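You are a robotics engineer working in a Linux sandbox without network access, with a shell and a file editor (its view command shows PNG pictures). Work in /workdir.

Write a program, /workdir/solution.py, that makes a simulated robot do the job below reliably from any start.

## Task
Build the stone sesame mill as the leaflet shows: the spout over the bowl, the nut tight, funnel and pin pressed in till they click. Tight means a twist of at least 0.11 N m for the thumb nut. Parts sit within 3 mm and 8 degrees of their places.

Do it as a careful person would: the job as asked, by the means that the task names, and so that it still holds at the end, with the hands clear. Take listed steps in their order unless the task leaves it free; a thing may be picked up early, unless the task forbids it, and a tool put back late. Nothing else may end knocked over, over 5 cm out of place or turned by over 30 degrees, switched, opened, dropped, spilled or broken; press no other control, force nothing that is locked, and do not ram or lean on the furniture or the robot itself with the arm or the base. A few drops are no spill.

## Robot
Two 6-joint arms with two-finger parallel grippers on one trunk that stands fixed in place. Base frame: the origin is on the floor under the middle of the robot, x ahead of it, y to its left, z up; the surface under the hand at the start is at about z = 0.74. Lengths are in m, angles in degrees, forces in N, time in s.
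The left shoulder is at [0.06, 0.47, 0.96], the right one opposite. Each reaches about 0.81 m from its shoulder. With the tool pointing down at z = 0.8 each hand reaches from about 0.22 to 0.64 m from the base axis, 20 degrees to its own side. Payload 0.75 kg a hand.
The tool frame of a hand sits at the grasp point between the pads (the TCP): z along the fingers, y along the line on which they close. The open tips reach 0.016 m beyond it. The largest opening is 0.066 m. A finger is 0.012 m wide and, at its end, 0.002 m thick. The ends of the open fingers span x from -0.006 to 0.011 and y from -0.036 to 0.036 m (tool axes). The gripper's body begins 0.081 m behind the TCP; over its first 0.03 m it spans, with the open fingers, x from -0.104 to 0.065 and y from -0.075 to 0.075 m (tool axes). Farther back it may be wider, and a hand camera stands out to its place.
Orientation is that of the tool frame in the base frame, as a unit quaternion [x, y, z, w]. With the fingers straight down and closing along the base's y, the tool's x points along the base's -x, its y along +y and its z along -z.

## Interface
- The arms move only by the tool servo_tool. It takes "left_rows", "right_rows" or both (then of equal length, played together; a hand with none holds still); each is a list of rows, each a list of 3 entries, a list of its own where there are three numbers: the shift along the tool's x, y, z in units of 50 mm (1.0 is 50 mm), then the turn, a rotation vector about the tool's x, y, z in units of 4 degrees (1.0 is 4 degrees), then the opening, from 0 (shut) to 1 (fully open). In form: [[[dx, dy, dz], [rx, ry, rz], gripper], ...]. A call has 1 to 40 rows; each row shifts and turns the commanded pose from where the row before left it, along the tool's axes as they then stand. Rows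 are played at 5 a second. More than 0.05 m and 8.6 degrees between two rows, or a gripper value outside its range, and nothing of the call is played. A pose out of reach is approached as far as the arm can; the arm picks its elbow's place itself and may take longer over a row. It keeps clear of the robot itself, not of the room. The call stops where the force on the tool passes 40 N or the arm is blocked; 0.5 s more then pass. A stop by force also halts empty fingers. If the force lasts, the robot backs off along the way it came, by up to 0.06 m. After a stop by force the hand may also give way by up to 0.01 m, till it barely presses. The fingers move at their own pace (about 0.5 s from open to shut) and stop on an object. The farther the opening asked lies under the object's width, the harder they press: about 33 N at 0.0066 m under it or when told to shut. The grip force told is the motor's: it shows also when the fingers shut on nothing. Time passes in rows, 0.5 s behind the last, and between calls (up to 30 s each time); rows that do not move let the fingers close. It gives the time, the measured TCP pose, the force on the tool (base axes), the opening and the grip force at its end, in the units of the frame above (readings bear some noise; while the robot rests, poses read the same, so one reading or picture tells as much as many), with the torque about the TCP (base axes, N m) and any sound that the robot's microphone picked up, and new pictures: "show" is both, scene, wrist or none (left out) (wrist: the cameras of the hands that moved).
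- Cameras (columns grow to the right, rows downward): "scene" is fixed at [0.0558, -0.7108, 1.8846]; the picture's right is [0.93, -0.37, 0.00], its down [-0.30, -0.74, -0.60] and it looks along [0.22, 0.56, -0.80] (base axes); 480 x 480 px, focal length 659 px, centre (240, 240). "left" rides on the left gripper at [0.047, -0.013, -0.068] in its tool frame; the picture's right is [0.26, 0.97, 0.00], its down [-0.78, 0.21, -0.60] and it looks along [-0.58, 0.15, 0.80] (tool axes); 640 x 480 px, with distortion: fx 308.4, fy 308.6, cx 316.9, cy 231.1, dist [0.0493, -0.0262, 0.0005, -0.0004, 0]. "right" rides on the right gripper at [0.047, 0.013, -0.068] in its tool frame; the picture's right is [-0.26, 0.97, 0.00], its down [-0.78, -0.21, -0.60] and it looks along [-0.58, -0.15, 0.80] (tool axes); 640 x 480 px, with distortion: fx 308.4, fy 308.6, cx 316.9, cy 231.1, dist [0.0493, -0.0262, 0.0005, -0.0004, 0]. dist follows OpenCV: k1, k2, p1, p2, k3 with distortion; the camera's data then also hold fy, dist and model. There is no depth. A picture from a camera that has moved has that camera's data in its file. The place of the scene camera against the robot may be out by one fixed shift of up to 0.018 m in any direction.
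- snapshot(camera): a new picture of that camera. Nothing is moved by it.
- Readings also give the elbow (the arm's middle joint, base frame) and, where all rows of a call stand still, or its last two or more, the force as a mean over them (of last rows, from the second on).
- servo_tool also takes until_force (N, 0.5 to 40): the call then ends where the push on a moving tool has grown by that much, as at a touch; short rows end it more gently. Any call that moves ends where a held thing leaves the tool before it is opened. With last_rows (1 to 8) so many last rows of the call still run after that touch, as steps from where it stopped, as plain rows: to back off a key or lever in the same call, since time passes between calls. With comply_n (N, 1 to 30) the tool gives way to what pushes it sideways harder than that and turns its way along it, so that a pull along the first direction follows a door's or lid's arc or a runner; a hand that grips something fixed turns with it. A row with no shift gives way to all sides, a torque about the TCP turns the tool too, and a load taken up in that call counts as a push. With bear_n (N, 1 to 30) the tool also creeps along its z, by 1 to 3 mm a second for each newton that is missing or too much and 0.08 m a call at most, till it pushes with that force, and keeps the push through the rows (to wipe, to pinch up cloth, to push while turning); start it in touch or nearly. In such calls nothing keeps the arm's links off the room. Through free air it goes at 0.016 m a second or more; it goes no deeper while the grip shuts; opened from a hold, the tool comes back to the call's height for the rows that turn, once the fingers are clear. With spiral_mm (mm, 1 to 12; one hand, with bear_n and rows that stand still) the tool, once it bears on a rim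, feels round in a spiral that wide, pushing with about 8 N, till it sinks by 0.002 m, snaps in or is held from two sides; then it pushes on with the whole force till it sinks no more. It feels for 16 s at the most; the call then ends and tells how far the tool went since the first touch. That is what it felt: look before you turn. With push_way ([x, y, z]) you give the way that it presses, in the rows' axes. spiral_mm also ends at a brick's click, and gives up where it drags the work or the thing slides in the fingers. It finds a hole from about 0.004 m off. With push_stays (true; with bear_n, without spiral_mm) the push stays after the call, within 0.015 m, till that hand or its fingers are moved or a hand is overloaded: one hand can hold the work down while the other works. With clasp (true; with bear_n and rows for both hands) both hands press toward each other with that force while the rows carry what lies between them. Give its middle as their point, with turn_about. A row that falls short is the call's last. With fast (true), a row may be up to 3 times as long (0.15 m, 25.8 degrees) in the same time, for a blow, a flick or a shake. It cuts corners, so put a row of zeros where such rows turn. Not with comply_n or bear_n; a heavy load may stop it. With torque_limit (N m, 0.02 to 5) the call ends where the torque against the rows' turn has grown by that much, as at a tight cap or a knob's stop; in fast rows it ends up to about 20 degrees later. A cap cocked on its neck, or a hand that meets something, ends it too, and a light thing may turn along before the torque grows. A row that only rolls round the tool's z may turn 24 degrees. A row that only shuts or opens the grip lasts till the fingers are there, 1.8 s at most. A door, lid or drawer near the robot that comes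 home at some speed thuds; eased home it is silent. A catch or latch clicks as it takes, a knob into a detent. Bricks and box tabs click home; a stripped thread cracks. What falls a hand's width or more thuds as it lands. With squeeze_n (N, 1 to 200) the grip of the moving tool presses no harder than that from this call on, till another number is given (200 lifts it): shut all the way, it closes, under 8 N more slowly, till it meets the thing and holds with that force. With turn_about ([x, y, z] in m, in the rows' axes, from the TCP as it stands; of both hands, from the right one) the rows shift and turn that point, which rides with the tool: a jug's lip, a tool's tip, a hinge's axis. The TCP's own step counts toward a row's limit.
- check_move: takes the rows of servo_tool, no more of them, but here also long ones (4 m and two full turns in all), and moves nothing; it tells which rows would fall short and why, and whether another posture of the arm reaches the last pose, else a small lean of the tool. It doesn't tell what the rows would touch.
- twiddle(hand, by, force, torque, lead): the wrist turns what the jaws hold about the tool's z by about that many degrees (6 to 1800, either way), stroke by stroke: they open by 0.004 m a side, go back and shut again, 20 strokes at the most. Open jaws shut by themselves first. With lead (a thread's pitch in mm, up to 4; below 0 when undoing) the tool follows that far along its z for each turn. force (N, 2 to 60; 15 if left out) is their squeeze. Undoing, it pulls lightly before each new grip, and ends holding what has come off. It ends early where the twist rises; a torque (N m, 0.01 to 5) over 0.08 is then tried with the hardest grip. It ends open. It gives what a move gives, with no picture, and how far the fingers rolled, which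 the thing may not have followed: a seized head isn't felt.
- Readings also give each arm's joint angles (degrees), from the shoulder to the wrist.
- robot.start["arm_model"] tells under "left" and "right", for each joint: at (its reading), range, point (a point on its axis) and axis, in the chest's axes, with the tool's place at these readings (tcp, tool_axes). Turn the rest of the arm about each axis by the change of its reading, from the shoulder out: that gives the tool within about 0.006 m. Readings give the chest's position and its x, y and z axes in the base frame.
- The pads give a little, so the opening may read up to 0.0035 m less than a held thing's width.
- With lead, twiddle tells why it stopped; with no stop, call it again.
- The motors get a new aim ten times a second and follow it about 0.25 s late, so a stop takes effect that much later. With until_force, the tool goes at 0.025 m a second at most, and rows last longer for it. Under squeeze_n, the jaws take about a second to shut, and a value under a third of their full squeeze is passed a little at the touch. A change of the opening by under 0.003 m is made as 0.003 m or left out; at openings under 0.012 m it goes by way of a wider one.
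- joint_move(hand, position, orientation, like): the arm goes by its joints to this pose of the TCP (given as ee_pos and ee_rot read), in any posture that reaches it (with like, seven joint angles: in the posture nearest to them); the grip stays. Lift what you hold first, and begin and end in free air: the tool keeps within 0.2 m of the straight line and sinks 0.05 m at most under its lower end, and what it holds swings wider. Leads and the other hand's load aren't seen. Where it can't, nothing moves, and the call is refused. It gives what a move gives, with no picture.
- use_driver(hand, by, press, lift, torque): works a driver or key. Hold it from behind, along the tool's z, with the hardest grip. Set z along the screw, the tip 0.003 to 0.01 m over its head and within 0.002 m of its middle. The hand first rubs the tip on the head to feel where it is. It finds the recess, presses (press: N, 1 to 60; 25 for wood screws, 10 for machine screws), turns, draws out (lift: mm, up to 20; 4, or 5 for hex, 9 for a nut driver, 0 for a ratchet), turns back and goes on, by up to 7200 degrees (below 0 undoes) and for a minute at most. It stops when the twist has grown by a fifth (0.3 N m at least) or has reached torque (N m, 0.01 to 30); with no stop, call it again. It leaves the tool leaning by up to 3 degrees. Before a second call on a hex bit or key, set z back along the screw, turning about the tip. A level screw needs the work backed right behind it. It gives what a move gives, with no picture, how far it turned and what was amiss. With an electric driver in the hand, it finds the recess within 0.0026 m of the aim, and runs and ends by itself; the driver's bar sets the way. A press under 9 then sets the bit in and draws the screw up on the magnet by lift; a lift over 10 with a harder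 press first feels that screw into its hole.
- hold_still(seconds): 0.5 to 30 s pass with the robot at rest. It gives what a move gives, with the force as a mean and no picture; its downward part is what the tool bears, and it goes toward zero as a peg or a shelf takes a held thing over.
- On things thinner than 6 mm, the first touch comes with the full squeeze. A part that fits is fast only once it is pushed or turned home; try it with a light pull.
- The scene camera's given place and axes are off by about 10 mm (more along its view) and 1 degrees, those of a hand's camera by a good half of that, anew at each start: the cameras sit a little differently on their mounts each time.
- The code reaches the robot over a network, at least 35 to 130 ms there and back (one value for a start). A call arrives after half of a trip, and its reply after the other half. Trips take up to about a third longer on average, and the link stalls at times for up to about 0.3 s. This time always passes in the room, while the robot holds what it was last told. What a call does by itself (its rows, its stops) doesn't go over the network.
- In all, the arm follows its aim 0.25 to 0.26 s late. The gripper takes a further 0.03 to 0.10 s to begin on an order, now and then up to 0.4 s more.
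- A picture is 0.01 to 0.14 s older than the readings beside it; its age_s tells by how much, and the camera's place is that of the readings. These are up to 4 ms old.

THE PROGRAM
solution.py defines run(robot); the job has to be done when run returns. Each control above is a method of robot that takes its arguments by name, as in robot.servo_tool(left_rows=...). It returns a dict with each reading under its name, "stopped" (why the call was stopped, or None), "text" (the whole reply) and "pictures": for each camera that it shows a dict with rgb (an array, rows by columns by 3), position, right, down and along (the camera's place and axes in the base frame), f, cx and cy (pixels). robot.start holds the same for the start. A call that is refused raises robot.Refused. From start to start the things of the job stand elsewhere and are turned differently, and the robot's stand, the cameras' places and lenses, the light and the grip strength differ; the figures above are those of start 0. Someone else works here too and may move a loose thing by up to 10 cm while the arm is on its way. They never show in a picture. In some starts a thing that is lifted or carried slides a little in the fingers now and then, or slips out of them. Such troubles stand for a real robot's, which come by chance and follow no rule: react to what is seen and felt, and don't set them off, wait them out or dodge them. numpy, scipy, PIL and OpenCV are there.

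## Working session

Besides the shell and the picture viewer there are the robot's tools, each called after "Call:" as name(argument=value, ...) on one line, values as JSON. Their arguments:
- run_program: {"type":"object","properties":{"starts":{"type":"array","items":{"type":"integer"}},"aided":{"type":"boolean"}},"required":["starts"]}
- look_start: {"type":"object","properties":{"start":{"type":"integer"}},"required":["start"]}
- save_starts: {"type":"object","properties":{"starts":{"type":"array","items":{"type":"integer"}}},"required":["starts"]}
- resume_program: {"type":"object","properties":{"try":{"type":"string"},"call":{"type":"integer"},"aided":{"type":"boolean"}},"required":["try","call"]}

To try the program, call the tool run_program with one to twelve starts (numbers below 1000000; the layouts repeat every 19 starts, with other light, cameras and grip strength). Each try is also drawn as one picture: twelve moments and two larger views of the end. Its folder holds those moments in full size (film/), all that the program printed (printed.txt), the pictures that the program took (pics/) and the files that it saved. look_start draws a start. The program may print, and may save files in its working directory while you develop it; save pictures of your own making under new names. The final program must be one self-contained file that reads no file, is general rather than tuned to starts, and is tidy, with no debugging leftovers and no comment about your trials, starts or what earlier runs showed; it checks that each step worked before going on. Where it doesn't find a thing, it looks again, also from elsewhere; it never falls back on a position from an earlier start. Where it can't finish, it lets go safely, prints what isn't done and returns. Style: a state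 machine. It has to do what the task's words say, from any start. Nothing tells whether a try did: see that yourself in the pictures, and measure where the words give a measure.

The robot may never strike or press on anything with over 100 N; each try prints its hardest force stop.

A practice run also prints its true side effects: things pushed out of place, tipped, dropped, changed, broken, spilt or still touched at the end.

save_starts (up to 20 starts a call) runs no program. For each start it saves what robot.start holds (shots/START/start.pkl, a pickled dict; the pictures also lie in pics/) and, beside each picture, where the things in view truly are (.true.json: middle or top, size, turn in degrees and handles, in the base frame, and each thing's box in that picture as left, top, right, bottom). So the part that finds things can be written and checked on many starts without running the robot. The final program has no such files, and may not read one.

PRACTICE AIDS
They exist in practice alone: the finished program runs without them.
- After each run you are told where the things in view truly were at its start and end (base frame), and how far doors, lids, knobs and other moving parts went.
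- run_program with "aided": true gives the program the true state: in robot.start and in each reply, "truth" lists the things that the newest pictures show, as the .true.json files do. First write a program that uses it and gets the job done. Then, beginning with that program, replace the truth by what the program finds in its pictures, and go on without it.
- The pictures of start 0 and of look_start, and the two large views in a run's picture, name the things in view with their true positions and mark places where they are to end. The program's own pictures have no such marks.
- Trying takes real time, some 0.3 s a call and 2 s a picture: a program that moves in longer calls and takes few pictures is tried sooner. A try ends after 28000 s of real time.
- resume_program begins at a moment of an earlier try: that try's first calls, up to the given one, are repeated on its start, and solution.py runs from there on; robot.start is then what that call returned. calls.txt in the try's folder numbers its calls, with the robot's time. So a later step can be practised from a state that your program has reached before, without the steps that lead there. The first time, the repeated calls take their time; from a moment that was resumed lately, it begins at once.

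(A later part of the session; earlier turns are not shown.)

```bash
cd /workdir; cat src/80_build.py
```

```text
# ---------------------------------------------------------------- the job

@dataclass(frozen=True)
class Seat:
    """Where a part belongs: on which thing and how far along that one's x and z. From `entry` above that place
    it slides on, and its opening catches within `play`; from `ready` above it, it needs no more carrying (all in mm)."""
    on: Kind
    x: float
    z: float
    entry: float
    play: float
    ready: float = 3.5


# In the leaflet's order. The base's x, and the runner's once it is on, point toward the bowl.
SEATS = {bowl: Seat(base, 110, 22, 4, 2.5), pan: Seat(base, 0, 66, 106, 3.5), bed: Seat(base, 0, 80, 92, 3.5),
         runner: Seat(base, 0, 104, 68, 3.2), collar: Seat(runner, 0, 42, 26, 3.0), nut: Seat(runner, 0, 55.3, 13.4, 1.8, 10),
         funnel: Seat(runner, -36, 16.3, 12, 1.8, 8.5), pin: Seat(runner, 36, 16.1, 13.5, 1.8, 10.5), grip: Seat(pin, 0, 16, 40, 2.2)}
RIDERS = (funnel, pin, grip)
# By how much the runner may seem to be turned, when that is told by each of these parts.
SLACK = {runner: 1.6, pin: 2.5, grip: 4.5}
THREAD_PITCH, TIGHT = 1.25 * MM, 0.11
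PUSHES = (4, 8, 11, 14, 17, 20, 23, 26)
PATIENCE, SPOUT_TRUST, CEILING = 7, 1.0, 1.01
# Where to try in turn, in units of a seat's play: along the hand camera's line of sight and across it.
PROBES = [(0, 0), (0, 0), (1, 0), (-1, 0), (0, 1), (0, -1), (2, 0), (-2, 0), (1, 1), (-1, -1), (1, -1), (-1, 1)]


class State(Enum):
    SURVEY = auto()
    FIND_MILL = auto()
    CHOOSE = auto()
    LOCATE = auto()
    PLAN = auto()
    AIM = auto()
    PICK = auto()
    CARRY = auto()
    STEER = auto()
    ENTER = auto()
    LOWER = auto()
    PUSH = auto()
    PRESS = auto()
    RELEASE = auto()
    ALIGN = auto()
    TIGHTEN = auto()
    VERIFY = auto()
    RECOVER = auto()
    FINISH = auto()


class Builder(Worker):
    """The state machine. Each state is the method of its name and returns the next state."""

    def __init__(self, robot):
        super().__init__(robot)
        self.robot, self.built, self.shut_in, self.mill_moved = robot, [], list(SEATS), False
        self.kind, self.move, self.arm = None, None, self.arms[0]
        self.alignments, self.after_aligning = 0, State.VERIFY
        self.clicks_before, self.tight, self.complaint = 0, False, ""

    def run(self, state=State.SURVEY):
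        while state is not None:
            plog(state.name, self.kind.name if self.kind else '', 'n', self.robot.n, 't %.0f' % (time.time() - T0))  # DEV
            checkpoint(self, state)  # DEV
            try:
                state = getattr(self, state.name.lower())()
            except (Trouble, self.robot.Refused) as trouble:
                plog('TROUBLE', trouble)  # DEV
                self.troubles[self.kind] += 1
                self.complaint = str(trouble)
                self.mill_moved |= state in (State.ALIGN, State.TIGHTEN, State.PRESS, State.VERIFY)
                state = None if state is State.FINISH else State.RECOVER

    # ---- helpers

    def clicks(self):
        return sum(arm.clicks for arm in self.arms)

    def clicked(self):
        """Whether the part is one that clicks in, and has done so since it was picked up."""
        return self.kind in PRESSES and self.clicks() > self.clicks_before

    def seat(self, kind):
        seat = SEATS[kind]
        carrier = self.scene.poses[seat.on] if seat.on in [base] + self.built else self.seat(seat.on)
        return carrier @ upright([seat.x * MM, 0, seat.z * MM])

    def foresight(self, kind):
        """A planner for the scene as it will be when a part's turn has come."""
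        scene = self.scene
        for part in itertools.takewhile(lambda part: part is not kind, SEATS):
            scene = scene.supposing(part, self.seat(part))
        return Planner(self.arms, scene)

    def gets_shut_in(self, kind):
        """Whether the growing mill would keep the hands from a part that they can still take."""
        if kind not in self.scene.poses or self.troubles[kind] > PATIENCE / 2:
            return False
        now, later = (planner.options(kind, self.scene.poses[kind]).max() for planner in (self.planner, self.foresight(kind)))
        return later < min(now - 0.3, 2.0) and now > 0

    def turned_by(self, kind):
        """How far a part is turned about the vertical from the way it belongs."""
        return wrapped(bearing(self.seat(kind).R.T @ self.scene.poses[kind].R[:, 0]), kind.period)

    def spout_astray(self):
        return self.kind is pan and abs(self.turned_by(pan)) > 45

    def askew(self, slack):
        """Whether the runner needs turning, and a hand can do that."""
        turned = abs(self.turned_by(runner)) > slack + 0.15 * self.alignments
        return turned and self.alignments < 14 and self.planner.stroke(runner) is not None

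    def shift_mill(self, kind, pose):
        """Puts one piece of the mill at a pose in the scene, and with it the rest. The runner turns by itself."""
        poses = self.scene.poses
        change, shift = pose @ poses[kind].inverse(), pose.p - poses[kind].p
        for piece in [base] + self.built:
            rides = kind is base or (kind is runner and piece in RIDERS)
            poses[piece] = change @ poses[piece] if rides else poses[piece].moved(shift)
        poses[kind] = pose

    def find_base(self, views):
        """Finds the base in pictures of the whole table; returns close ones of it."""
        self.scene.poses.setdefault(base, upright([0, 0, 0]))
        poses = Finder(views, {}).find(base, self.scene.table)
        if not poses:
            raise Trouble("the base isn't found")
        self.shift_mill(base, poses[0])
        spindle = poses[0].place([0, 0, 0.11])
        return [view for arm in self.arms[::-1] for view in self.look(arm, spindle, 0.19, [(-35, 15), (0, 32), (35, 15)])]

    def watch_mill(self):
        """Makes sure that the idle hand's camera still shows the base in its place."""
        fit = self.refit(base, [self.partner(self.arm).snapshot()], freedom(3, 1, 0.2, 2))
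        self.mill_moved = not convincing(fit) or np.linalg.norm(fit.pose.p - self.scene.poses[base].p) > 6 * MM
        if self.mill_moved:
            raise Trouble("the base isn't where it was")

    def holding(self):
        return self.move is not None and self.move.held is not None and self.move.arm.width > 4 * MM

    def held_fast(self):
        """Whether the part in the fingers is on its seat and has clicked in or keeps the hand from rising."""
        seated = np.linalg.norm((self.arm.pose @ self.move.held).p - self.seat(self.kind).p) < 8 * MM
        return seated and (self.clicked() or self.arm.adrift or self.arm.lag[2] < -0.012)

    def swivelled(self):
        """Measures how the part lies in the fingers, unless they hide it, and tells whether it has turned much in them."""
        move, taken = self.move, self.move.taken
        if not self.holding():
            raise Trouble(f"the {self.kind.name} has left the fingers")
        view = move.arm.snapshot()
        fit, slid = fit_in_hand(self.kind, taken, view)
        plog('   in hand sup %.2f/%.2f' % (fit.support, slid.support), (taken.p * 1e3).round(1), 'moved', ((fit.pose.p - taken.p) * 1e3).round(1), turn_of(fit.pose.R @ taken.R.T).round(1), 'wide', ((slid.pose.p - taken.p) * 1e3).round(1), turn_of(slid.pose.R @ taken.R.T).round(1), 'w %.1f' % (move.arm.width * 1e3), 'n', fit.count, slid.count)  # DEV
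        if slid.evidence > max(fit.support + 0.08, 0.3):
            move.taken, fit = slid.pose, slid
        KEEP.append((self.kind, view.tool @ fit.pose, [view]))  # DEV
        move.held = fit.pose
        if move.to_seat and fit.count and not convincing(fit, 0.06):
            raise Trouble(f"the {self.kind.name} has slid in the fingers")
        return angle_between(fit.pose.axis, taken.axis) > 12

    def height(self):
        """How far the held part is above its goal."""
        return ((self.move.arm.pose @ self.move.held).p - self.move.goal.p)[2]

    def above(self, height):
        """The tool pose that holds the part so far above its goal."""
        way = self.move.goal.axis if self.move.to_seat else UP
        return self.move.goal.moved(height * way) @ self.move.held.inverse()

    def wiggle(self, height):
        """Rocks the part about its axis and round a small circle while leading it down to a height."""
        phases = np.linspace(0, 2 * np.pi, 25)
        sways = [upright(about_z(np.degrees(3 * phase)) @ [1.5 * MM * np.sin(phase / 2), 0, height], 4 * np.sin(2 * phase))
                 for phase in phases]
        self.move.arm.follow([self.move.arm.joints_for(self.move.goal @ sway @ self.move.held.inverse()) for sway in sways])

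    def reach_for(self, kind, arm, grasp, hold):
        """Brings the open fingers to a part where it sits on the mill. If it shows badly, the runner is gone by."""
        pose, self.arm, arm.opening = self.scene.poses[kind], arm, hold.opening
        self.travel(arm, arm.joints_for((pose @ grasp).moved(0.04 * UP)))
        views = [arm.snapshot()]
        for seen in (kind, runner):
            fit = self.refit(seen, views, freedom(1, 1.5, 0.1, 0.1), 2)
            if seen is not pin and fit.count > 20:
                break
        if not convincing(fit):
            raise Trouble(f"the {seen.name} isn't where it was")
        self.scene.poses[kind] = pose.moved(fit.pose.p - self.scene.poses[seen].p)
        arm.come_down(self.scene.poses[kind] @ grasp, (1.2 if hold.plunge else 1.8) * MM)

    def push_down(self, tool, depth, stray):
        """Pushes down from a tool pose harder and harder, till there is a click or the tool has sunk or strayed too far."""
        arm, sag = self.arm, self.arm.sag
        for push in PUSHES:
            gone = arm.pose.p - tool.p
            if self.clicked() or -gone[2] > depth or np.hypot(*gone[:2]) > stray or arm.reply[arm.side + "_force"][2] > 31:
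                break
            sways = [about_z(phase) @ [1.5 * MM, 0, 0] for phase in range(0, 360, 45) if push > 16] + [np.zeros(3)]
            arm.follow([arm.joints_for(tool.moved(sway + min(gone[2], 0) * UP)) for sway in sways], push=push, rest=2)
            arm.sag = arm.sag - 0.6 * (arm.q - arm.goal) * WRIST
            st(arm, 'push %d sunk %.1f' % (push, -gone[2] * 1e3))  # DEV
        arm.sag = sag

    def let_go(self, rise=0.04):
        self.arm.load = 0.0
        if not self.arm.opening:
            self.arm.grip(self.arm.width + 0.0123)
        self.arm.glide(self.arm.pose.moved(rise * UP), rest=0)

    def get_clear(self):
        """Opens and raises the hand if it is shut or close to something."""
        arm = self.arm
        if not arm.opening or self.scene.clearance(arm.tool_at([arm.q]), hand_cloud(arm.width))[0] < 0.015:
            self.let_go()

    def securing(self):
        """The state that follows once the part is on its seat."""
        if self.kind is nut and not self.tight:
            return State.TIGHTEN
        return State.PRESS if self.kind in PRESSES and not self.clicked() else State.VERIFY

    def fit_on_seat(self, views, heights):
        """Fits the part at these heights over its seat. The pin may lean there while it is loose."""
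        kind, seat = self.kind, self.seat(self.kind)
        leans = [np.eye(3)] + [turn(about_z(heading) @ [11, 0, 0]) for heading in range(0, 360, 60) if kind is pin]
        starts = [seat.moved(height * UP).turned(lean, seat.p + (height + 2 * MM) * UP) for height in heights for lean in leans]
        fit = max((fit_shape(kind.shape, start, in_room(views), freedom(1.5, 3, 3 if kind is pin else 2, 2), self.others(kind, seat))
                   for start in starts), key=lambda fit: fit.support)
        plog('   on seat sup %.2f' % fit.support, ((fit.pose.p - seat.p) * 1e3).round(1), 'tilt %.1f' % angle_between(fit.pose.axis, UP))  # DEV
        KEEP.append((kind, fit.pose, views))  # DEV
        return fit

    def inspect_seat(self):
        """The part's pose if it is on its seat or has got stuck above it, else None."""
        kind, seat, entry = self.kind, self.seat(self.kind), SEATS[self.kind].entry * MM
        views = self.close_ups = self.look_at(self.arm, kind, seat.moved(0.3 * entry * UP), 20)
        fit = self.fit_on_seat(views, np.arange(0, entry, 6 * MM))
        if not convincing(fit, self.doubt(kind)):
            return None
        return oriented(kind, fit.pose, in_room(views), self.others(kind, seat), SPOUT_TRUST) if kind.period else squared(kind, fit.pose)

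    def put_aside(self):
        """Changes the move so that it ends where the part was taken or on free ground, but not where it has just failed.
        If the part lies too badly in the fingers to be set down upright, the hand goes down as it was meant to."""
        kind, move, origin = self.kind, self.move, self.scene.poses[self.kind]
        places = [origin] * int(self.scene.hover(kind, origin) < 5 * MM) + list(self.planner.stopovers(kind, [self.arm]))
        places = [place for place in places if move.to_seat or np.linalg.norm(place.p - move.goal.p) > 0.03]
        for held, place in itertools.product((move.held, move.grasp.inverse()), places):
            tool = self.planner.leaving(kind, self.arm, held, place)
            if tool is not None:
                goal = tool @ move.held
                self.move = replace(move, goal=goal.moved(max(-self.scene.hover(kind, goal), 0) * UP), to_seat=False)
                return State.CARRY
        raise Trouble(f"the {kind.name} can't be put down")

    # ---- states

    def survey(self):
        """Calibrates the arms from pictures of the table and finds the things on it."""
        for arm in self.arms:
            arm.errors = np.zeros_like(arm.errors)
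        scene, views = self.scene, self.overview()
        calibrate(self.arms, views, 10)
        miss, _ = calibrate(self.arms, views, 0.7)
        if miss > 0.6:
            raise Trouble("the pictures don't agree with each other")
        for arm in self.arms:
            arm.cast = colour_cast([view for view in views if view.arm is arm])
        scene.map_table(Mosaic(views, TABLE_TOP, CELL))
        close = self.find_base(views)
        _, marks = calibrate(self.arms, views + close, 0.7)
        self.shift_mill(base, self.refit(base, close, freedom(2, 2, 0.3, 1), 2).pose)
        dumpviews('survey.pkl', self.arms, views + close, points=marks)  # DEV
        if not all(convincing(self.refit(base, [view], freedom(1, 1, 0.2, 0.5))) for view in close):
            raise Trouble("the base isn't where it was")
        scene.map_clutter(marks)
        finder = Finder(views, {})
        for kind in FIXED[1:] + LOOSE:
            finder.boards = scene.boards
            for pose in finder.find(kind, scene.room_for(kind))[:1]:
                scene.poses[kind] = squared(kind, pose)
            plog('   find', kind.name, finder.log, TRUTH.get(TN.get(kind), {}).get('centre'))  # DEV
        return State.CHOOSE

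    def find_mill(self):
        """Looks for the base anew. Found just where it was, it may be largely hidden."""
< truncated lines 290-334 >
... seat with the camera of the hand that will bring the part."""
        kind, move, carrier = self.kind, self.move, SEATS[self.kind].on
        spin = self.seat(kind).inverse() @ move.goal
        views = self.look_at(move.arm, *((kind, move.goal) if kind is bowl else (carrier, self.scene.poses[carrier])), 18)
        fit = self.refit(carrier, views, freedom(2, 1, 1.5 if carrier is pin else 0.2, 4 if carrier is runner else 1), 2)
        if not convincing(fit):
            self.mill_moved = True
            raise Trouble(f"the {carrier.name} isn't where it was")
        self.shift_mill(carrier, fit.pose)
        move.goal = self.seat(kind) @ spin
        plog('   runner turned by %.1f' % self.turned_by(runner)) if carrier is runner else None  # DEV
        if kind in PRESSES and not self.troubles[kind] and self.askew(2.3):
            self.after_aligning = State.PLAN
            return State.ALIGN
        return State.PICK

    def pick(self):
        kind, move, hold = self.kind, self.move, HOLDS[self.kind]
        arm, pose = move.arm, self.scene.poses[kind]
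        rise, arm.opening = self.planner.rise(kind, pose), hold.opening
        self.travel(arm, arm.joints_for((pose @ move.grasp).moved((rise + 0.012) * UP)))
        self.watch_mill()
        arm.glide((pose @ move.grasp).moved(0.032 * UP))
        arm.learn(0.55)
        view = arm.snapshot()
        fit = self.refit(kind, [view], freedom(1.5, 0.7, 0.5, 1))
        if not convincing(fit, 0.7 * self.doubt(kind)) or np.linalg.norm(fit.pose.p - pose.p) > 4 * MM:
            raise Trouble(f"the {kind.name} isn't where it was")
        views = [view] + [seen for seen in self.close_ups if seen.arm is arm and np.linalg.norm(fit.pose.p - pose.p) < 2 * MM]
        tool = self.refit(kind, views, freedom(1.5, 0.7, 0.5, 2)).pose @ move.grasp
        arm.come_down(tool, 1.8 * MM)
        view = arm.snapshot()
        taken = view.tool.inverse() @ self.refit(kind, [view] + views, freedom(1.5, 0.7, 0.5, 2)).pose
        arm.grip(0.0, hold.squeeze)
        st(arm, 'shut')  # DEV
        if not max(hold.width - 8 * MM, 4 * MM) < arm.width < hold.width + 4 * MM:
            raise Trouble(f"the fingers missed the {kind.name}")
        move.held = move.taken = taken.moved([0, -taken.place(move.grasp.p * UP)[1], 0])
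        arm.load, self.clicks_before = hold.weight, self.clicks()
        arm.glide(tool.moved(rise * UP), rest=2)
        return State.STEER if self.swivelled() else State.CARRY

    def carry(self):
        """Brings the part over its goal."""
        kind, arm = self.kind, self.move.arm
        rise = self.planner.rise(kind, self.move.goal) + 0.008
        self.travel(arm, arm.joints_for(self.above(rise)), kind, self.move.held)
        st(arm, 'over')  # DEV
        if self.swivelled():
            return State.STEER
        if not self.move.to_seat:
            return State.LOWER
        self.watch_mill()
        return State.ENTER

    def steer(self):
        """Fits the end of the move to the way in which the part has come to lie in the fingers."""
        self.troubles[self.kind] += 1
        tool = self.planner.leaving(self.kind, self.arm, self.move.held, self.move.goal)
        if tool is None or self.troubles[self.kind] > PATIENCE:
            raise Trouble(f"the {self.kind.name} has swivelled in the fingers")
        self.move.goal = tool @ self.move.held
        return State.CARRY

    def enter(self):
        """Feels for the seat's opening, a little to one side after another, till the part slides on."""
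        kind, move, arm = self.kind, self.move, self.move.arm
        entry, play, goal = SEATS[kind].entry * MM, SEATS[kind].play * MM, move.goal
        sight = about_z(bearing(goal.p - (arm.pose @ arm.camera_mount()).p))
        for along, across in PROBES:
            move.goal = goal.moved(sight @ [along * play, across * play, 0])
            arm.come_down(self.above(entry + 5 * MM), 0.7 * play)
            arm.glide(self.above(max(entry - 8 * MM, -3 * MM)), step=0.003, push=1.5)
            st(arm, 'probe %d %d h %.1f' % (along, across, self.height() * 1e3))  # DEV
            if kind is bowl or self.height() < entry - 3.8 * MM:
                return State.RELEASE if kind is nut else State.LOWER
            arm.glide(self.above(entry + 0.03))
            move.goal = goal
            if self.swivelled():
                return State.STEER
        raise Trouble(f"the {kind.name} doesn't go on")

    def lower(self):
        """Leads the part down till it rests, rocking it where it catches."""
        arm, stuck = self.move.arm, 0
        ready = (SEATS[self.kind].ready if self.move.to_seat else Seat.ready) * MM
        while self.height() > (ready - 0.5 * MM if stuck else 1 * MM) and stuck < 3:
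            before = self.height()
            if stuck and self.move.to_seat:
                self.wiggle(max(before - 0.016, ready - 0.0115))
            else:
                arm.glide(self.above(max(before - 0.022, ready - 0.0085)), step=0.004)
            stuck = stuck + 1 if before - self.height() < 2 * MM else 0
            st(arm, 'h %.1f stuck %d' % (self.height() * 1e3, stuck))  # DEV
        return State.PUSH if self.kind is pin and self.move.to_seat else State.RELEASE

    def push(self):
        """Let go, the pin would stand loose; so it is pushed home at once, as far as the fingers hold on it."""
        self.push_down(self.above(self.height()), self.height() + 2 * MM, 3.3 * MM)
        st(self.arm, 'pushed h %.1f' % (self.height() * 1e3))  # DEV
        return State.RELEASE

    def release(self):
        kind, move, arm = self.kind, self.move, self.move.arm
        place = Pose(self.seat(kind).p, move.goal.R) if move.to_seat else move.goal
        self.scene.poses[kind] = place.moved(max(self.height(), 0) * UP)
        arm.load = 0.0
        arm.relax(self.above(self.height() - 1 * MM))
        st(arm, 'eased')  # DEV
        move.held = None
        self.let_go(self.planner.rise(kind, move.goal))
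        return self.securing() if move.to_seat else State.CHOOSE

    def align(self):
        """Turns the runner by its boss toward where the hole for the pin faces the bowl."""
        self.alignments += 1
        pose, (arm, run) = self.scene.poses[runner], self.planner.stroke(runner)
        span = max(10 * (len(run.p) - 1), 5)
        angle = np.clip(self.turned_by(runner), -span, span)
        grasp = run[round((span - angle) / 20)]
        self.reach_for(runner, arm, grasp, HOLDS[runner])
        arm.grip(0.0, 20)
        arc = [self.scene.poses[runner] @ upright([0, 0, 0], -part) for part in np.linspace(0, angle, int(abs(angle) / 5) + 2)]
        arm.follow([arm.joints_for(step @ grasp) for step in arc], twist=-0.1 * np.sign(angle), rest=2)
        st(arm, 'aligned by %.1f' % angle)  # DEV
        self.scene.poses[runner] = pose
        self.shift_mill(runner, Pose(pose.p, arc[-1].R))
        self.let_go()
        return self.after_aligning

    def press(self):
        """Sets a stiff arm on the part, holds it upright and pushes till it clicks."""
        kind, hold = self.kind, PRESSES[self.kind]
        band = hold.spots[0][0] * MM * UP * (kind is pin)
        self.scene.poses[kind] = Pose(self.scene.poses[kind].place(band) - band, self.seat(kind).R)
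        arm, grasp = self.planner.pressing(kind)
        plog('   pressing', arm.side, 'lean %.0f' % angle_between(grasp.axis, -UP), arm.joints_for(self.scene.poses[self.kind] @ grasp).round(0))  # DEV
        self.reach_for(kind, arm, grasp, hold)
        tool = self.scene.poses[kind] @ grasp
        if hold.squeeze:
            arm.grip(0.0, hold.squeeze)
            if arm.width < 0.5 * hold.width:
                raise Trouble(f"the fingers missed the {kind.name}")
            fit = self.fit_on_seat([arm.snapshot()], [7 * MM])
            if convincing(fit, SMALL_DOUBT):
                tool = arm.pose.turned(swing(fit.pose.axis, UP), fit.pose.place(4 * MM * UP))
        tool = tool.moved(-hold.plunge * UP)
        arm.glide(tool, step=0.002)
        self.push_down(tool, 0.012, 5.5 * MM)
        arm.relax(arm.pose)
        self.let_go()
        if not self.clicked():
            raise Trouble(f"the {kind.name} doesn't click")
        return State.VERIFY

    def tighten(self):
        """Runs the nut down stroke by stroke till it has twice borne well over the twist asked for.

        The twist is what the hand reads beyond its friction at the same point of a free stroke; the first is made with
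        open fingers. They slip on the nut before the mill turns along, so their squeeze is raised only as far as needed.
        """
        arm, run = self.planner.stroke(nut) or (None, None)
        if arm is None:
            raise Trouble("no hand can turn the thumb nut")
        self.reach_for(nut, arm, run[0], HOLDS[nut])
        plog('   stroke', arm.side, len(run.p))  # DEV
        pose, floor, step = self.scene.poses[nut], self.seat(nut).p[2], THREAD_PITCH / len(HEADINGS)
        friction, stalls, squeeze, due = defaultdict(list), [0.0, 0.0], 0.0, pose.p[2] + 1.5 * MM
        while squeeze < 50:
            height, postures, stalled = min(pose.p[2], due) - floor, list(arm.joints_for(pose @ run)), False
            twists = []  # DEV
            for reached in range(2, len(postures), 2):
                arm.follow(postures[reached - 1:reached + 1], push=1.5)
                reading = arm.reply[arm.side + "_moment"][2]
                friction[reached] += [reading] * int(not squeeze or height > 3 * MM)
                twist = reading - np.median(friction[reached])
                twists.append(round(float(twist), 2))  # DEV
                if twist > 0.08 and height <= 3 * MM:
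                    stalls, stalled = sorted(stalls + [twist]), True
                    break
            st(arm, 'stroke h %.2f %s squeeze %.0f grip %s yaw %s' % (height * 1e3, twists, squeeze, arm.reply[arm.side + '_finger_force'], TRUTH.get('thumb nut', {}).get('yaw')))  # DEV
            self.tight = stalls[-2] > (1.6 if squeeze < 28 else 1.15) * TIGHT
            if self.tight:
                self.let_go()
                return State.VERIFY
            sunk = step * reached * (squeeze and not stalled)
            pose, due = pose.moved(-sunk * UP * (pose.p[2] > floor)), due - max(sunk, step * len(postures) / 2)
            arm.grip(HOLDS[nut].opening)
            arm.follow(list(arm.joints_for(pose @ run))[reached::-1], rest=2)
            arm.learn(0.4)
            self.scene.poses[nut] = pose
            seen = self.refit(nut, [arm.snapshot()], freedom(0.6, 1.2, 0.1, 0.1))
            if not convincing(seen):
                raise Trouble("the thumb nut isn't on the spindle")
            pose = pose.moved(0.4 * (seen.pose.p - pose.p) * UP)
            squeeze = 8 if height > 5.5 * MM else max(11, squeeze * (1.17 if stalled or height < 1 * MM else 1))
            arm.grip(0.0, squeeze)
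        raise Trouble("the thumb nut doesn't come tight")

    def verify(self):
        """Looks whether the part sits in its place. The runner's turn is told by its marks, later by the parts that ride on it."""
        kind, poses, seat = self.kind, self.scene.poses, self.seat(self.kind)
        poses[kind] = Pose(seat.p, poses[kind].R) if kind is runner else seat
        views = self.look_at(self.arm, kind, seat, 25)
        if kind in (bowl, pin):
            self.shift_mill(SEATS[kind].on, self.refit(SEATS[kind].on, views, freedom(1.5, 1.5, 0.2, 0.5)).pose)
            poses[kind] = seat = self.seat(kind)
        spread = freedom(2 if kind is pin else 1.5, 3, 3 if kind in (bowl, grip) else 1.5, 3)
        guesses = [seat.turned(about_z(angle), poses[runner].p) for angle in (-7, 7) if kind in RIDERS]
        fit = max((self.refit(kind, views, spread, 2, guess) for guess in [poses[kind]] + guesses), key=lambda fit: fit.support)
        truth_rel(self, [kind, runner] if kind in (nut, funnel, pin, grip) else [kind])  # DEV
        if not convincing(fit):
            raise Trouble(f"the {kind.name} isn't seen in its place")
        if kind in RIDERS:
            angle = bearing(middle_of(kind, fit.pose) - poses[runner].p) - bearing(seat.p - poses[runner].p)
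            self.shift_mill(runner, poses[runner] @ upright([0, 0, 0], angle))
            poses[kind] = seat = self.seat(kind)
        if kind in (pan, runner):
            seen = oriented(kind, fit.pose, in_room(views), self.others(kind, seat), SPOUT_TRUST)
            poses[kind] = seat @ upright([0, 0, 0], bearing(seat.R.T @ seen.R[:, 0]))
        shift, tilt = np.linalg.norm(fit.pose.p - seat.p), angle_between(fit.pose.axis, seat.axis)
        if shift > (2.9 if kind is bowl else 3.6) * MM or tilt > (2.2 if kind is bowl else 7) or self.spout_astray():
            raise Trouble(f"the {kind.name} isn't in its place")
        plog('   turned by %.1f' % self.turned_by(pan if kind is pan else runner)) if kind in (pan, runner) + RIDERS else None  # DEV
        if kind in SLACK and self.askew(SLACK[kind]):
            self.after_aligning = State.VERIFY
            return State.ALIGN
        self.built.append(kind)
        return State.CHOOSE

    def recover(self):
        """Gets the hand clear after a trouble, putting down what it holds, and takes the step up again."""
        kind, move, arm = self.kind, self.move, self.arm
        if kind is None or self.troubles[kind] > PATIENCE + 4:
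            return State.FINISH if self.troubles[kind] > PATIENCE else State.SURVEY
        if self.holding() and not self.held_fast():
            rise = min(self.planner.rise(kind, arm.pose @ move.held), CEILING - arm.pose.p[2])
            arm.glide(arm.pose.moved(max(rise, 0) * UP))
            return State.RECOVER if self.held_fast() else self.put_aside()
        if move is not None and move.held is not None:
            lost, move.held = arm.pose @ move.held, None
            self.scene.poses[kind] = lost.moved(-self.scene.hover(kind, lost) * UP)
            arm.relax(arm.pose)
        self.get_clear()
        return State.CHOOSE

    def finish(self):
        """Sets down whatever is still held, gets the hands clear and tells what is left undone."""
        missing = [kind.name for kind in SEATS if kind not in self.built]
        if runner in self.built and abs(self.turned_by(runner)) > 6:
            missing.append("turning the runner stone's hole for the pin toward the bowl")
        if missing:
            print(f"Not done: {', '.join(missing)}. The last trouble: {self.complaint}.")
        if self.holding():
            drop = self.scene.hover(self.kind, self.arm.pose @ self.move.held)
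            with suppress(Stopped):
                self.arm.glide(self.arm.pose.moved(-drop * UP), until_force=15)
        with suppress(Stopped):
            self.get_clear()
        for arm in self.arms * 3:
            with suppress(Stopped):
                self.park(arm)
        truth_rel(self, list(SEATS))  # DEV
```

```bash
cd /workdir; sed -n 288,336p src/80_build.py; cat src/70_work.py
```

```text
    def find_mill(self):
        """Looks for the base anew. Found just where it was, it may be largely hidden."""
        last, close = self.scene.poses[base], self.find_base(self.overview())
        fit = self.refit(base, close, freedom(2, 1, 0.2, 1), 2)
        if not convincing(fit, -0.1 * (np.linalg.norm(fit.pose.p - last.p) < 3 * MM)):
            self.shift_mill(base, last)
            raise Trouble("the base isn't found")
        self.shift_mill(base, fit.pose)
        self.mill_moved = False
        return State.CHOOSE

    def choose(self):
        """Goes by the leaflet's order, but first takes out of the way what would get shut in."""
        self.shut_in = [kind for kind in self.shut_in if self.gets_shut_in(kind)]
        self.kind, self.move = next((kind for kind in self.shut_in + list(SEATS) if kind not in self.built), None), None
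        if self.kind is None or self.troubles[self.kind] > PATIENCE:
            return State.FINISH
        return State.FIND_MILL if self.mill_moved else State.LOCATE

    def locate(self):
        """Finds out just how the part lies, wherever it has got to."""
        kind, last, seat, pose = self.kind, self.scene.poses.get(self.kind), self.seat(self.kind), None
        if last is None or np.hypot(*(last.p - seat.p)[:2]) < 0.02:
            pose = self.inspect_seat()
        on_seat, pose = pose is not None, pose or self.search(kind, self.move and self.move.arm)
        if pose is None:
            self.mill_moved = True
            raise Trouble(f"the {kind.name} isn't found")
        self.scene.poses[kind] = pose
        down = on_seat and ((pose.p - seat.p)[2] < SEATS[kind].ready * MM or self.clicked())
        return self.securing() if down and kind is not bowl and not self.spout_astray() else State.PLAN

    def plan(self):
        """Chooses arm and grasp. An arm grasps best what it has seen itself."""
        self.planner.whim = 0.1 * self.troubles[self.kind]
        later = self.foresight(self.kind) if self.kind in self.shut_in else None
        again, self.move = self.move is not None, self.planner.move(self.kind, self.seat(self.kind), later)
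        if self.move is None:
            raise Trouble(f"no grasp takes the {self.kind.name} to its place")
        plog('   move %.1f' % self.move.worth, self.move.arm.side, self.move.to_seat, 'lean %.0f' % angle_between(self.move.grasp.axis, -UP), (self.move.grasp.p * 1e3).round(1))  # DEV
        self.arm = self.move.arm
        if self.close_ups[0].arm is not self.arm and not again:
            return State.LOCATE
        return State.AIM if self.move.to_seat else State.PICK

    def aim(self):
        """Measures the seat with the camera of the hand that will bring the part."""
        kind, move, carrier = self.kind, self.move, SEATS[self.kind].on
        spin = self.seat(kind).inverse() @ move.goal
# ---------------------------------------------------------------- moving about and looking

# Survey poses of the left hand: x, y, heading, lean and sideways tilt. The right hand's are their mirror images.
SURVEY = [(0.34, 0.19, -15, -20, 5), (0.37, 0.12, 65, -15, 20), (0.49, 0.07, 45, -25, 20), (0.51, 0.25, -80, -15, 0),
          (0.47, 0.52, -90, -20, -15), (0.32, 0.5, -85, -25, -10), (0.4, 0.55, -20, -25, 15), (0.36, 0.45, -10, -25, -20),
          (0.31, 0.44, 20, -15, 25)]
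SURVEY_POSTURES = [inverse("left", Pose(np.array([x, y, 1.0]), leaning(heading, lean) @ turn([tilt, 0, 0])))
                   for x, y, heading, lean, tilt in SURVEY]
# An idle hand waits here, out of the way and facing the middle of the table.
PARKED = inverse("left", Pose(np.array([0.27, 0.4, 1.04]), leaning(-58, 28)))
# Small shapes find chance edges easily.
SMALL_DOUBT = 0.12


def convincing(fit, doubt=0.0):
    return fit.support > 0.22 + doubt


def fit_in_hand(kind, taken, view):
    """Two fits of a held part in the tool's frame: as it was taken, and as it may have slid or swivelled since."""
    def fit_from(guess, slide, tip, spin, searches):
        spread = np.diag(np.r_[np.array([slide, 0.8, slide]) * MM, np.radians([0.8, tip, 0.8])])
        spread = np.c_[spread, np.r_[0, 0, 0, np.radians(spin) * guess.axis]]
        return fit_shape(kind.shape, guess, [(view, view.arm.camera_mount())], spread, (), searches)

    slid = fit_from(taken, 4, 9, 2.3, 2)
    if slid.evidence < 0.42:
        guesses = [taken.turned(about_y(angle), np.array([PAD_MIDDLE, 0, 0.012])).moved(-sink * MM * view.tool.R[2])
                   for angle in range(-75, 76, 15) for sink in ((0, 3, 6, 9) if abs(angle) < 20 else (0,))]
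        slid = max([slid] + [fit_from(guess, 4, 9, 4, 2) for guess in guesses], key=lambda fit: fit.evidence)
        for spread in ((2, 3, 5), (1, 2, 3), (3, 5, 8)) * 2:
            slid = max(slid, fit_from(slid.pose, *spread, 1), key=lambda fit: fit.evidence)
    return fit_from(taken, 0.8, 1.5, 2.3, 1), slid


class Worker:
    """Moves the arms through free air and keeps the scene up to date from their cameras."""

    def __init__(self, robot):
        self.arms = [Arm(robot, side) for side in ("left", "right")]
        self.scene = Scene()
        self.planner = Planner(self.arms, self.scene)
        self.close_ups, self.troubles, self.dead_ends = [], Counter(), []

    def doubt(self, kind):
        """How much better than large shapes a part has to fit; less so each time that it gave trouble."""
        return max(SMALL_DOUBT - 0.04 * self.troubles[kind], 0.0) * kind.small

    def partner(self, arm):
        return self.arms[1 - self.arms.index(arm)]

    def nearest(self, point):
        return min(self.arms, key=lambda arm: np.linalg.norm(SHOULDER[arm.side] - point))

    def go(self, arm, posture, kind=None, held=None):
        """Moves an arm to a posture, with a part of this kind in its fingers if one is given."""
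        cloud = hand_cloud(max(arm.opening, arm.width))
        if kind:
            cloud = np.vstack([cloud, np.pad(held.place(kind.shape.points), ((0, 0), (0, 1)))])
        if arm.adrift:
            arm.anchor()
        arm.follow(self.planner.route(arm, posture, cloud, self.scene.supposing(kind, None), 0.6 if kind else 1.0), rest=2)
        arm.learn()

    def park(self, arm):
        if np.abs(arm.goal - PARKED * MIRROR[arm.side]).max() > 1:
            arm.opening = FULL_OPENING
            self.go(arm, PARKED * MIRROR[arm.side])

    def travel(self, arm, posture, kind=None, held=None):
        self.park(self.partner(arm))
        self.go(arm, posture, kind, held)

    def look(self, arm, target, distance, wishes):
        views, arm.opening = [], FULL_OPENING
        for tool in self.planner.vantages(arm, target, distance, wishes):
            with suppress(Stopped):
                self.travel(arm, arm.joints_for(tool))
                views.append(arm.snapshot())
        return views

    def look_at(self, arm, kind, pose, lean):
        size = max(kind.shape.extent, 0.4 * kind.shape.height) if kind in LOOSE else kind.shape.radius
        views = self.look(arm, middle_of(kind, pose), 0.11 + 1.2 * size, [(-35, lean), (35, lean)])
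        return views + (self.look(arm, pose.place(SPOUT.mean((0, 1))), 0.19, [(0, 0)]) if kind is pan else [])

    def overview(self):
        views = []
        for arm, postures in zip(self.arms, (SURVEY_POSTURES, SURVEY_POSTURES[::-1])):
            arm.opening = FULL_OPENING
            for posture in postures:
                self.travel(arm, posture * MIRROR[arm.side])
                views.append(arm.snapshot())
        return views

    def others(self, kind, pose):
        """The things that may hide part of one at this pose."""
        return [(other.shape, place) for other, place in self.scene.poses.items()
                if other is not kind and other.shape.radius and np.linalg.norm((place.p - pose.p)[:2]) < 0.15]

    def refit(self, kind, views, spread, searches=1, guess=None):
        pose = guess or self.scene.poses[kind]
        fit = fit_shape(kind.shape, pose, in_room(views), spread, self.others(kind, pose), searches)
        plog('   refit', kind.name, 'sup %.2f n %d' % (fit.support, fit.count), 'moved', ((fit.pose.p - pose.p) * 1e3).round(1), turn_of(fit.pose.R @ pose.R.T).round(1))  # DEV
        KEEP.append((kind, fit.pose, views))  # DEV
        return fit

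    def inspect(self, kind, guess, arm):
        """Takes a close look at where a loose thing may be; gives its fit there and the views."""
        views = self.look_at(arm, kind, guess, 5)
        lodgings = self.scene.lodgings(kind, middle_of(kind, guess)) if self.troubles[kind] and kind in (pan, bed, runner) else ()
        fit = fit_resting(kind, guess, in_room(views), self.others(kind, guess), self.scene.hover, lodgings)
        plog('   inspect', kind.name, arm.side, 'sup %.2f' % fit.support, 'moved', ((middle_of(kind, fit.pose) - middle_of(kind, guess)) * 1e3).round(1), 'tilt %.0f' % angle_between(fit.pose.axis, UP), 'yaw %.1f' % bearing(fit.pose.R[:, 0]), 'flecks %.3f' % fleck_depth(fit.pose, in_room(views)) if kind is runner else '', 'hover %.1f' % (1e3 * self.scene.hover(kind, fit.pose)), middle_of(kind, fit.pose).round(4), TRUTH.get(TN[kind], {}).get('centre'), TRUTH.get(TN[kind], {}).get('yaw'))  # DEV
        KEEP.append((kind, fit.pose, views))  # DEV
        return fit, views

    def candidates(self, kind, views, allowed):
        """The likeliest poses of a loose thing in the views, other than at places already looked at in vain."""
        for spot in self.dead_ends:
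            allowed = allowed & (self.scene.distances(spot) > 0.025)
        known = [pose.place(other.shape.points) for other, pose in self.scene.poses.items() if other in LOOSE]
        finder = Finder(views, self.scene.boards, known)
        poses = finder.find(kind, allowed & self.scene.room_for(kind))[:4]
        plog('   seek', kind.name, finder.log)  # DEV
        return poses

    def leads(self, kind, last):
        """Where to look for a loose thing: where it last was, round about there, and on the whole table."""
        if last is not None:
            yield last
            spot = np.r_[middle_of(kind, last)[:2], TABLE_TOP]
            views = self.look(self.nearest(spot), spot, 0.26, [(-50, 0), (0, -15), (50, 0), (0, 20)])
            yield from self.candidates(kind, views, self.scene.distances(spot) < 0.16)
        yield from self.candidates(kind, self.overview(), self.scene.table)

    def search(self, kind, arm=None):
        """The pose of a loose thing, wherever it has got to, or None. If no fit is beyond doubt, the best has to do."""
        last, looks = self.scene.poses.pop(kind, None), [(Fit(None, 0.0, 0), [])]
        for guess in self.leads(kind, last):
            fit, views = self.inspect(kind, guess, arm if arm and guess is last else self.nearest(guess.p))
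            looks.append((fit, views))
            if convincing(fit, (SMALL_DOUBT + 0.03 * min(self.troubles[kind], 3)) * kind.small):
                break
            if guess is not last and not convincing(fit, 0.04):
                self.dead_ends.append(middle_of(kind, guess))
        fit, self.close_ups = max(looks, key=lambda look: look[0].support)
        if not convincing(fit, 0.5 * self.doubt(kind)):
            return None
        self.dead_ends = []
        return squared(kind, fit.pose)
```

```bash
cd /workdir; grep -v "^      \|find " runs/036_start99/log.txt | cut -c1-250 | head -70; echo ======; grep -v "^      \|find " runs/036_start98/log.txt | cut -c1-200 | sed -n '95,175p'
```

```text
SURVEY  n 0 t 0
   refit base sup 0.48 n 676 moved [0.2 0.3 0.8] [-0.1  0.1 -0.1]
   refit base sup 0.52 n 117 moved [-0.1 -0.1 -0. ] [-0.1  0.  -0. ]
   refit base sup 0.49 n 99 moved [-0.5 -0.4  0.5] [0.  0.1 0.1]
   refit base sup 0.45 n 86 moved [ 0.2  0.1 -0.2] [ 0.1 -0.   0.1]
   refit base sup 0.49 n 133 moved [-0.   0.6  0.8] [ 0.   0.1 -0. ]
   refit base sup 0.48 n 117 moved [-0.2  0.  -0.2] [-0.1 -0.1 -0. ]
   refit base sup 0.53 n 123 moved [ 0.1  0.  -0.1] [-0.  0. -0.]
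CHOOSE  n 53 t 209
LOCATE bowl n 53 t 222
   inspect bowl right sup 0.48 moved [ 0.6  0.1 -1.2] tilt 0 yaw 0.0  hover 0.4 [ 0.3701 -0.3991  0.7563] [0.372, -0.397, 0.757] -169.0
PLAN bowl n 58 t 241
   move 5.8 right True lean 35 [-0.1 -0.1 37. ]
AIM bowl n 58 t 242
   refit base sup 0.41 n 182 moved [-0.4 -0.5  0.2] [-0.  0.  0.]
PICK bowl n 62 t 250
   refit base sup 0.45 n 150 moved [-1.5  0.1 -0.1] [ 0.  -0.  -0.2]
   refit bowl sup 0.48 n 186 moved [ 0.   0.2 -0.1] [0.2 0.1 0. ]
   refit bowl sup 0.47 n 470 moved [ 0.   0.1 -0. ] [0.1 0.  0. ]
   refit bowl sup 0.46 n 666 moved [ 0.1  0.1 -0. ] [ 0.2 -0.   0. ]
   in hand sup 0.47/0.46 [24.3  0.  29.9] moved [-1.1  0.4  0.8] [-0.  -0.5  0. ] wide [-1.4  0.4  1.1] [-0.  -0.7  0. ] w 55.0 n 156 156
CARRY bowl n 75 t 266
   in hand sup 0.45/0.46 [24.3  0.  29.9] moved [-1.2  0.3  1. ] [-0.1 -0.5  0.1] wide [-1.2  0.4  1.1] [-0.2 -0.6  0.1] w 55.0 n 156 156
   refit base sup 0.45 n 150 moved [-1.4  0.2 -0.4] [ 0.1 -0.  -0.1]
ENTER bowl n 78 t 273
LOWER bowl n 81 t 277
RELEASE bowl n 81 t 277
VERIFY bowl n 84 t 281
   refit base sup 0.45 n 154 moved [ 0.2  0.2 -0.1] [0.1 0.  0. ]
   refit bowl sup 0.39 n 281 moved [-2.8  0.1  1.3] [0.9 3.3 0. ]
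   TRUTH base [0.514, 0.083, 0.826] -98.0 0 | sesame bowl [111.  -2.  41.] yaw -69 tilt 4
TROUBLE the bowl isn't in its place
RECOVER bowl n 89 t 287
CHOOSE bowl n 89 t 287
FIND_MILL bowl n 89 t 287
   refit base sup 0.43 n 613 moved [ 0.2  0.  -0.4] [-0.   0.1 -0. ]
CHOOSE bowl n 140 t 370
LOCATE bowl n 140 t 370
   on seat sup 0.45 [-3.  -0.3  1.2] tilt 3.9
PLAN bowl n 145 t 380
   move 5.9 left True lean 35 [ 0.2 -0.  37. ]
LOCATE bowl n 145 t 381
   on seat sup 0.45 [-2.8 -0.4  1.1] tilt 4.1
PLAN bowl n 150 t 390
   move 6.0 left True lean 40 [-0.3  0.1 37. ]
AIM bowl n 150 t 391
   refit base sup 0.40 n 116 moved [ 0.4  0.1 -0.2] [0.1 0.1 0.3]
PICK bowl n 154 t 396
   refit base sup 0.19 n 109 moved [-0.1 -0.3 -0. ] [ 0.  -0.   0.4]
TROUBLE the base isn't where it was
RECOVER bowl n 156 t 398
CHOOSE bowl n 156 t 398
FIND_MILL bowl n 156 t 399
   refit base sup 0.44 n 612 moved [ 0.2  0.  -0.1] [-0.   0.1 -0.1]
CHOOSE bowl n 206 t 483
LOCATE bowl n 206 t 483
   on seat sup 0.48 [-2.6 -0.6  1. ] tilt 4.0
PLAN bowl n 210 t 489
   move 6.2 right True lean 35 [ 0.1  0.1 37. ]
LOCATE bowl n 210 t 489
   on seat sup 0.41 [-3.1 -0.4  1.3] tilt 3.8
PLAN bowl n 215 t 499
   move 6.1 left True lean 35 [ 0.2 -0.1 37. ]
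AIM bowl n 215 t 500
   refit base sup 0.43 n 120 moved [0.4 0.2 0. ] [0.1 0.1 0.3]
PICK bowl n 220 t 509
   refit base sup 0.23 n 108 moved [ 0.3 -1.9 -0.3] [ 0.  0. -0.]
   refit bowl sup 0.50 n 203 moved [ 0.2 -0.1  0.1] [-0.3  0.6  0.1]
   refit bowl sup 0.47 n 203 moved [ 0.2 -0.   0.1] [-0.3  0.6  0.5]
   refit bowl sup 0.43 n 453 moved [ 0.4 -0.  -0.1] [-0.3  0.5  0.4]
======
   in hand sup 0.63/0.63 [18.   0.2 46.9] moved [ 0.2 -0.3 -0.5] [ 0.2  0.2 -0.1] wide [ 0.2 -0.3 -0.5] [ 0.2  0.3 -0.1] w 39.4 n 142 142
   refit base sup 0.46 n 58 moved [0.6 4.8 1. ] [-0.1 -0.1  0.4]
ENTER runner stone n 202 t 497
LOWER runner stone n 208 t 504
RELEASE runner stone n 212 t 511
VERIFY runner stone n 215 t 515
   refit runner stone sup 0.41 n 271 moved [ 0.1  0.2 -0.3] [0.7 0.1 2.7]
   TRUTH base [0.42, 0.008, 0.826] -89.0 0 | runner stone [  0.   1. 125.] yaw 82 tilt 0
   turned by 82.7
ALIGN runner stone n 220 t 523
   refit runner stone sup 0.46 n 135 moved [-0.2 -0.1 -0.3] [0. 0. 0.]
VERIFY runner stone n 228 t 540
   refit runner stone sup 0.37 n 274 moved [-0.1  0.7 -0.4] [ 0.6  0.  -0.5]
   TRUTH base [0.42, 0.008, 0.826] -89.0 0 | runner stone [ -1.   1. 125.] yaw 14 tilt 0
   turned by 15.4
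ALIGN runner stone n 233 t 547
   refit runner stone sup 0.53 n 147 moved [-0.4  0.3 -0.5] [ 0.  0. -0.]
VERIFY runner stone n 244 t 565
   refit runner stone sup 0.42 n 277 moved [-0.2 -0.2 -0.2] [ 0.4  0.1 -0. ]
   TRUTH base [0.42, 0.008, 0.826] -89.0 0 | runner stone [  0.   1. 125.] yaw -1 tilt 0
   turned by 0.0
CHOOSE runner stone n 249 t 572
LOCATE brass collar n 249 t 572
   inspect brass collar right sup 0.07 moved [-1.   2.4  5.8] tilt 57 yaw -0.3  hover -3.4 [ 0.4826 -0.1732  0.7621] [0.386, -0.175, 0.754] 10.0
   seek brass collar [([0.385, -0.175, 0.757], 0.931, 0.56, 0.538)]
   inspect brass collar right sup 0.52 moved [-0.1 -0.3 -0. ] tilt 0 yaw -0.0  hover -0.7 [ 0.3848 -0.1749  0.7568] [0.386, -0.175, 0.754] 10.0
PLAN brass collar n 266 t 604
   move 5.8 right True lean 28 [ 0.6 -3.4 22.4]
AIM brass collar n 266 t 605
   refit runner stone sup 0.48 n 284 moved [ 0.  -0.7 -0.3] [0.  0.  0.1]
   runner turned by 0.2
PICK brass collar n 270 t 611
   refit base sup 0.54 n 58 moved [-0.4  1.9 -0.5] [-0.   0.   0.5]
   refit brass collar sup 0.68 n 67 moved [ 0.2 -0.4 -0.6] [ 0.  -0.1 -0. ]
   refit brass collar sup 0.54 n 197 moved [ 0.1  0.1 -0.1] [ 0.1 -0.2  0. ]
   refit brass collar sup 0.55 n 274 moved [ 0.2  0.  -0.2] [ 0.2 -0.2  0. ]
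   in hand sup 0.78/0.82 [ 8.3 -0.  21.2] moved [-0.8 -0.   0.4] [ 0.3  0.1 -0.2] wide [-0.9 -0.   0.4] [ 0.3  0.  -0.1] w 24.2 n 55 55
CARRY brass collar n 280 t 625
   in hand sup 0.75/0.76 [ 8.3 -0.  21.2] moved [-0.8 -0.   0.5] [ 0.3  0.1 -0.2] wide [-0.9  0.   0.6] [ 0.4 -0.  -0.2] w 24.2 n 55 55
   refit base sup 0.59 n 58 moved [-0.2  1.8 -0.6] [-0.   0.   0.6]
ENTER brass collar n 283 t 632
LOWER brass collar n 286 t 637
RELEASE brass collar n 287 t 639
VERIFY brass collar n 290 t 645
   refit brass collar sup 0.49 n 105 moved [0.4 0.5 0.1] [0.6 0.  0. ]
   TRUTH base [0.42, 0.008, 0.826] -89.0 0 | brass collar [ -1.   1. 152.] yaw -167 tilt 0
CHOOSE brass collar n 295 t 651
LOCATE thumb nut n 295 t 652
   inspect thumb nut right sup 0.51 moved [ 0.2 -0.8  0.2] tilt 0 yaw 0.0  hover -0.6 [ 0.27   -0.0425  0.7499] [0.272, -0.042, 0.748] 12.0
PLAN thumb nut n 299 t 660
   move 6.0 left True lean 10 [-0.8  0.7 21.4]
LOCATE thumb nut n 299 t 661
   inspect thumb nut left sup 0.60 moved [-1.2  0.2 -0.1] tilt 0 yaw -0.0  hover -0.7 [ 0.2688 -0.0423  0.7498] [0.272, -0.042, 0.748] 12.0
PLAN thumb nut n 304 t 673
   move 6.0 left True lean 10 [-0.9  0.5 21.4]
AIM thumb nut n 304 t 674
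   refit runner stone sup 0.42 n 244 moved [-0.5  0.6  0. ] [ 0.1 -0.  -0.5]
   runner turned by -0.3
PICK thumb nut n 308 t 682
   refit base sup 0.49 n 51 moved [1.9 5.4 0.4] [-0.1 -0.1  0.2]
   refit thumb nut sup 0.62 n 56 moved [-0.1  0.  -0.2] [-0.   0.2 -0. ]
   refit thumb nut sup 0.61 n 171 moved [-0.   0.1 -0. ] [ 0.   0.1 -0. ]
   refit thumb nut sup 0.52 n 241 moved [-0.  -0.   0.1] [-0.1  0.1 -0. ]
   in hand sup 0.86/0.88 [ 4.7  0.1 21.1] moved [-0.9 -0.1 -1.7] [ 0.1 -0.  -0. ] wide [-0.8 -0.1 -1.8] [-0.  0.  0.] w 28.5 n 45 45
CARRY thumb nut n 318 t 694
   in hand sup 0.85/0.84 [ 4.7  0.1 21.1] moved [-0.9 -0.1 -1.6] [-0. -0.  0.] wide [-0.8 -0.1 -1.8] [ 0.1  0.1 -0. ] w 28.5 n 46 44
   refit base sup 0.46 n 51 moved [2.3 5.6 0.3] [-0.1 -0.   0.2]
TROUBLE the base isn't where it was
RECOVER thumb nut n 321 t 699
CARRY thumb nut n 322 t 701
   in hand sup 0.89/0.92 [ 4.7  0.1 21.1] moved [-0.9 -0.1 -1.8] [-0.1 -0.2  0. ] wide [-0.8 -0.1 -1.9] [-0.1 -0.1  0. ] w 28.5 n 45 45
LOWER thumb nut n 324 t 707
RELEASE thumb nut n 326 t 711
CHOOSE thumb nut n 329 t 714
FIND_MILL thumb nut n 329 t 714
   refit base sup 0.38 n 192 moved [ 0.3 -0.3 -0.4] [ 0.1 -0.2  0.1]
CHOOSE thumb nut n 379 t 801
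LOCATE thumb nut n 379 t 801
   inspect thumb nut right sup 0.68 moved [ 0.7 -0.4 -1.3] tilt 0 yaw 0.0  hover -1.2 [ 0.2694 -0.0426  0.7492] [0.271, -0.042, 0.748] 12.0
PLAN thumb nut n 384 t 811
   move 6.2 left True lean 10 [ 1.   0.4 21.4]
```

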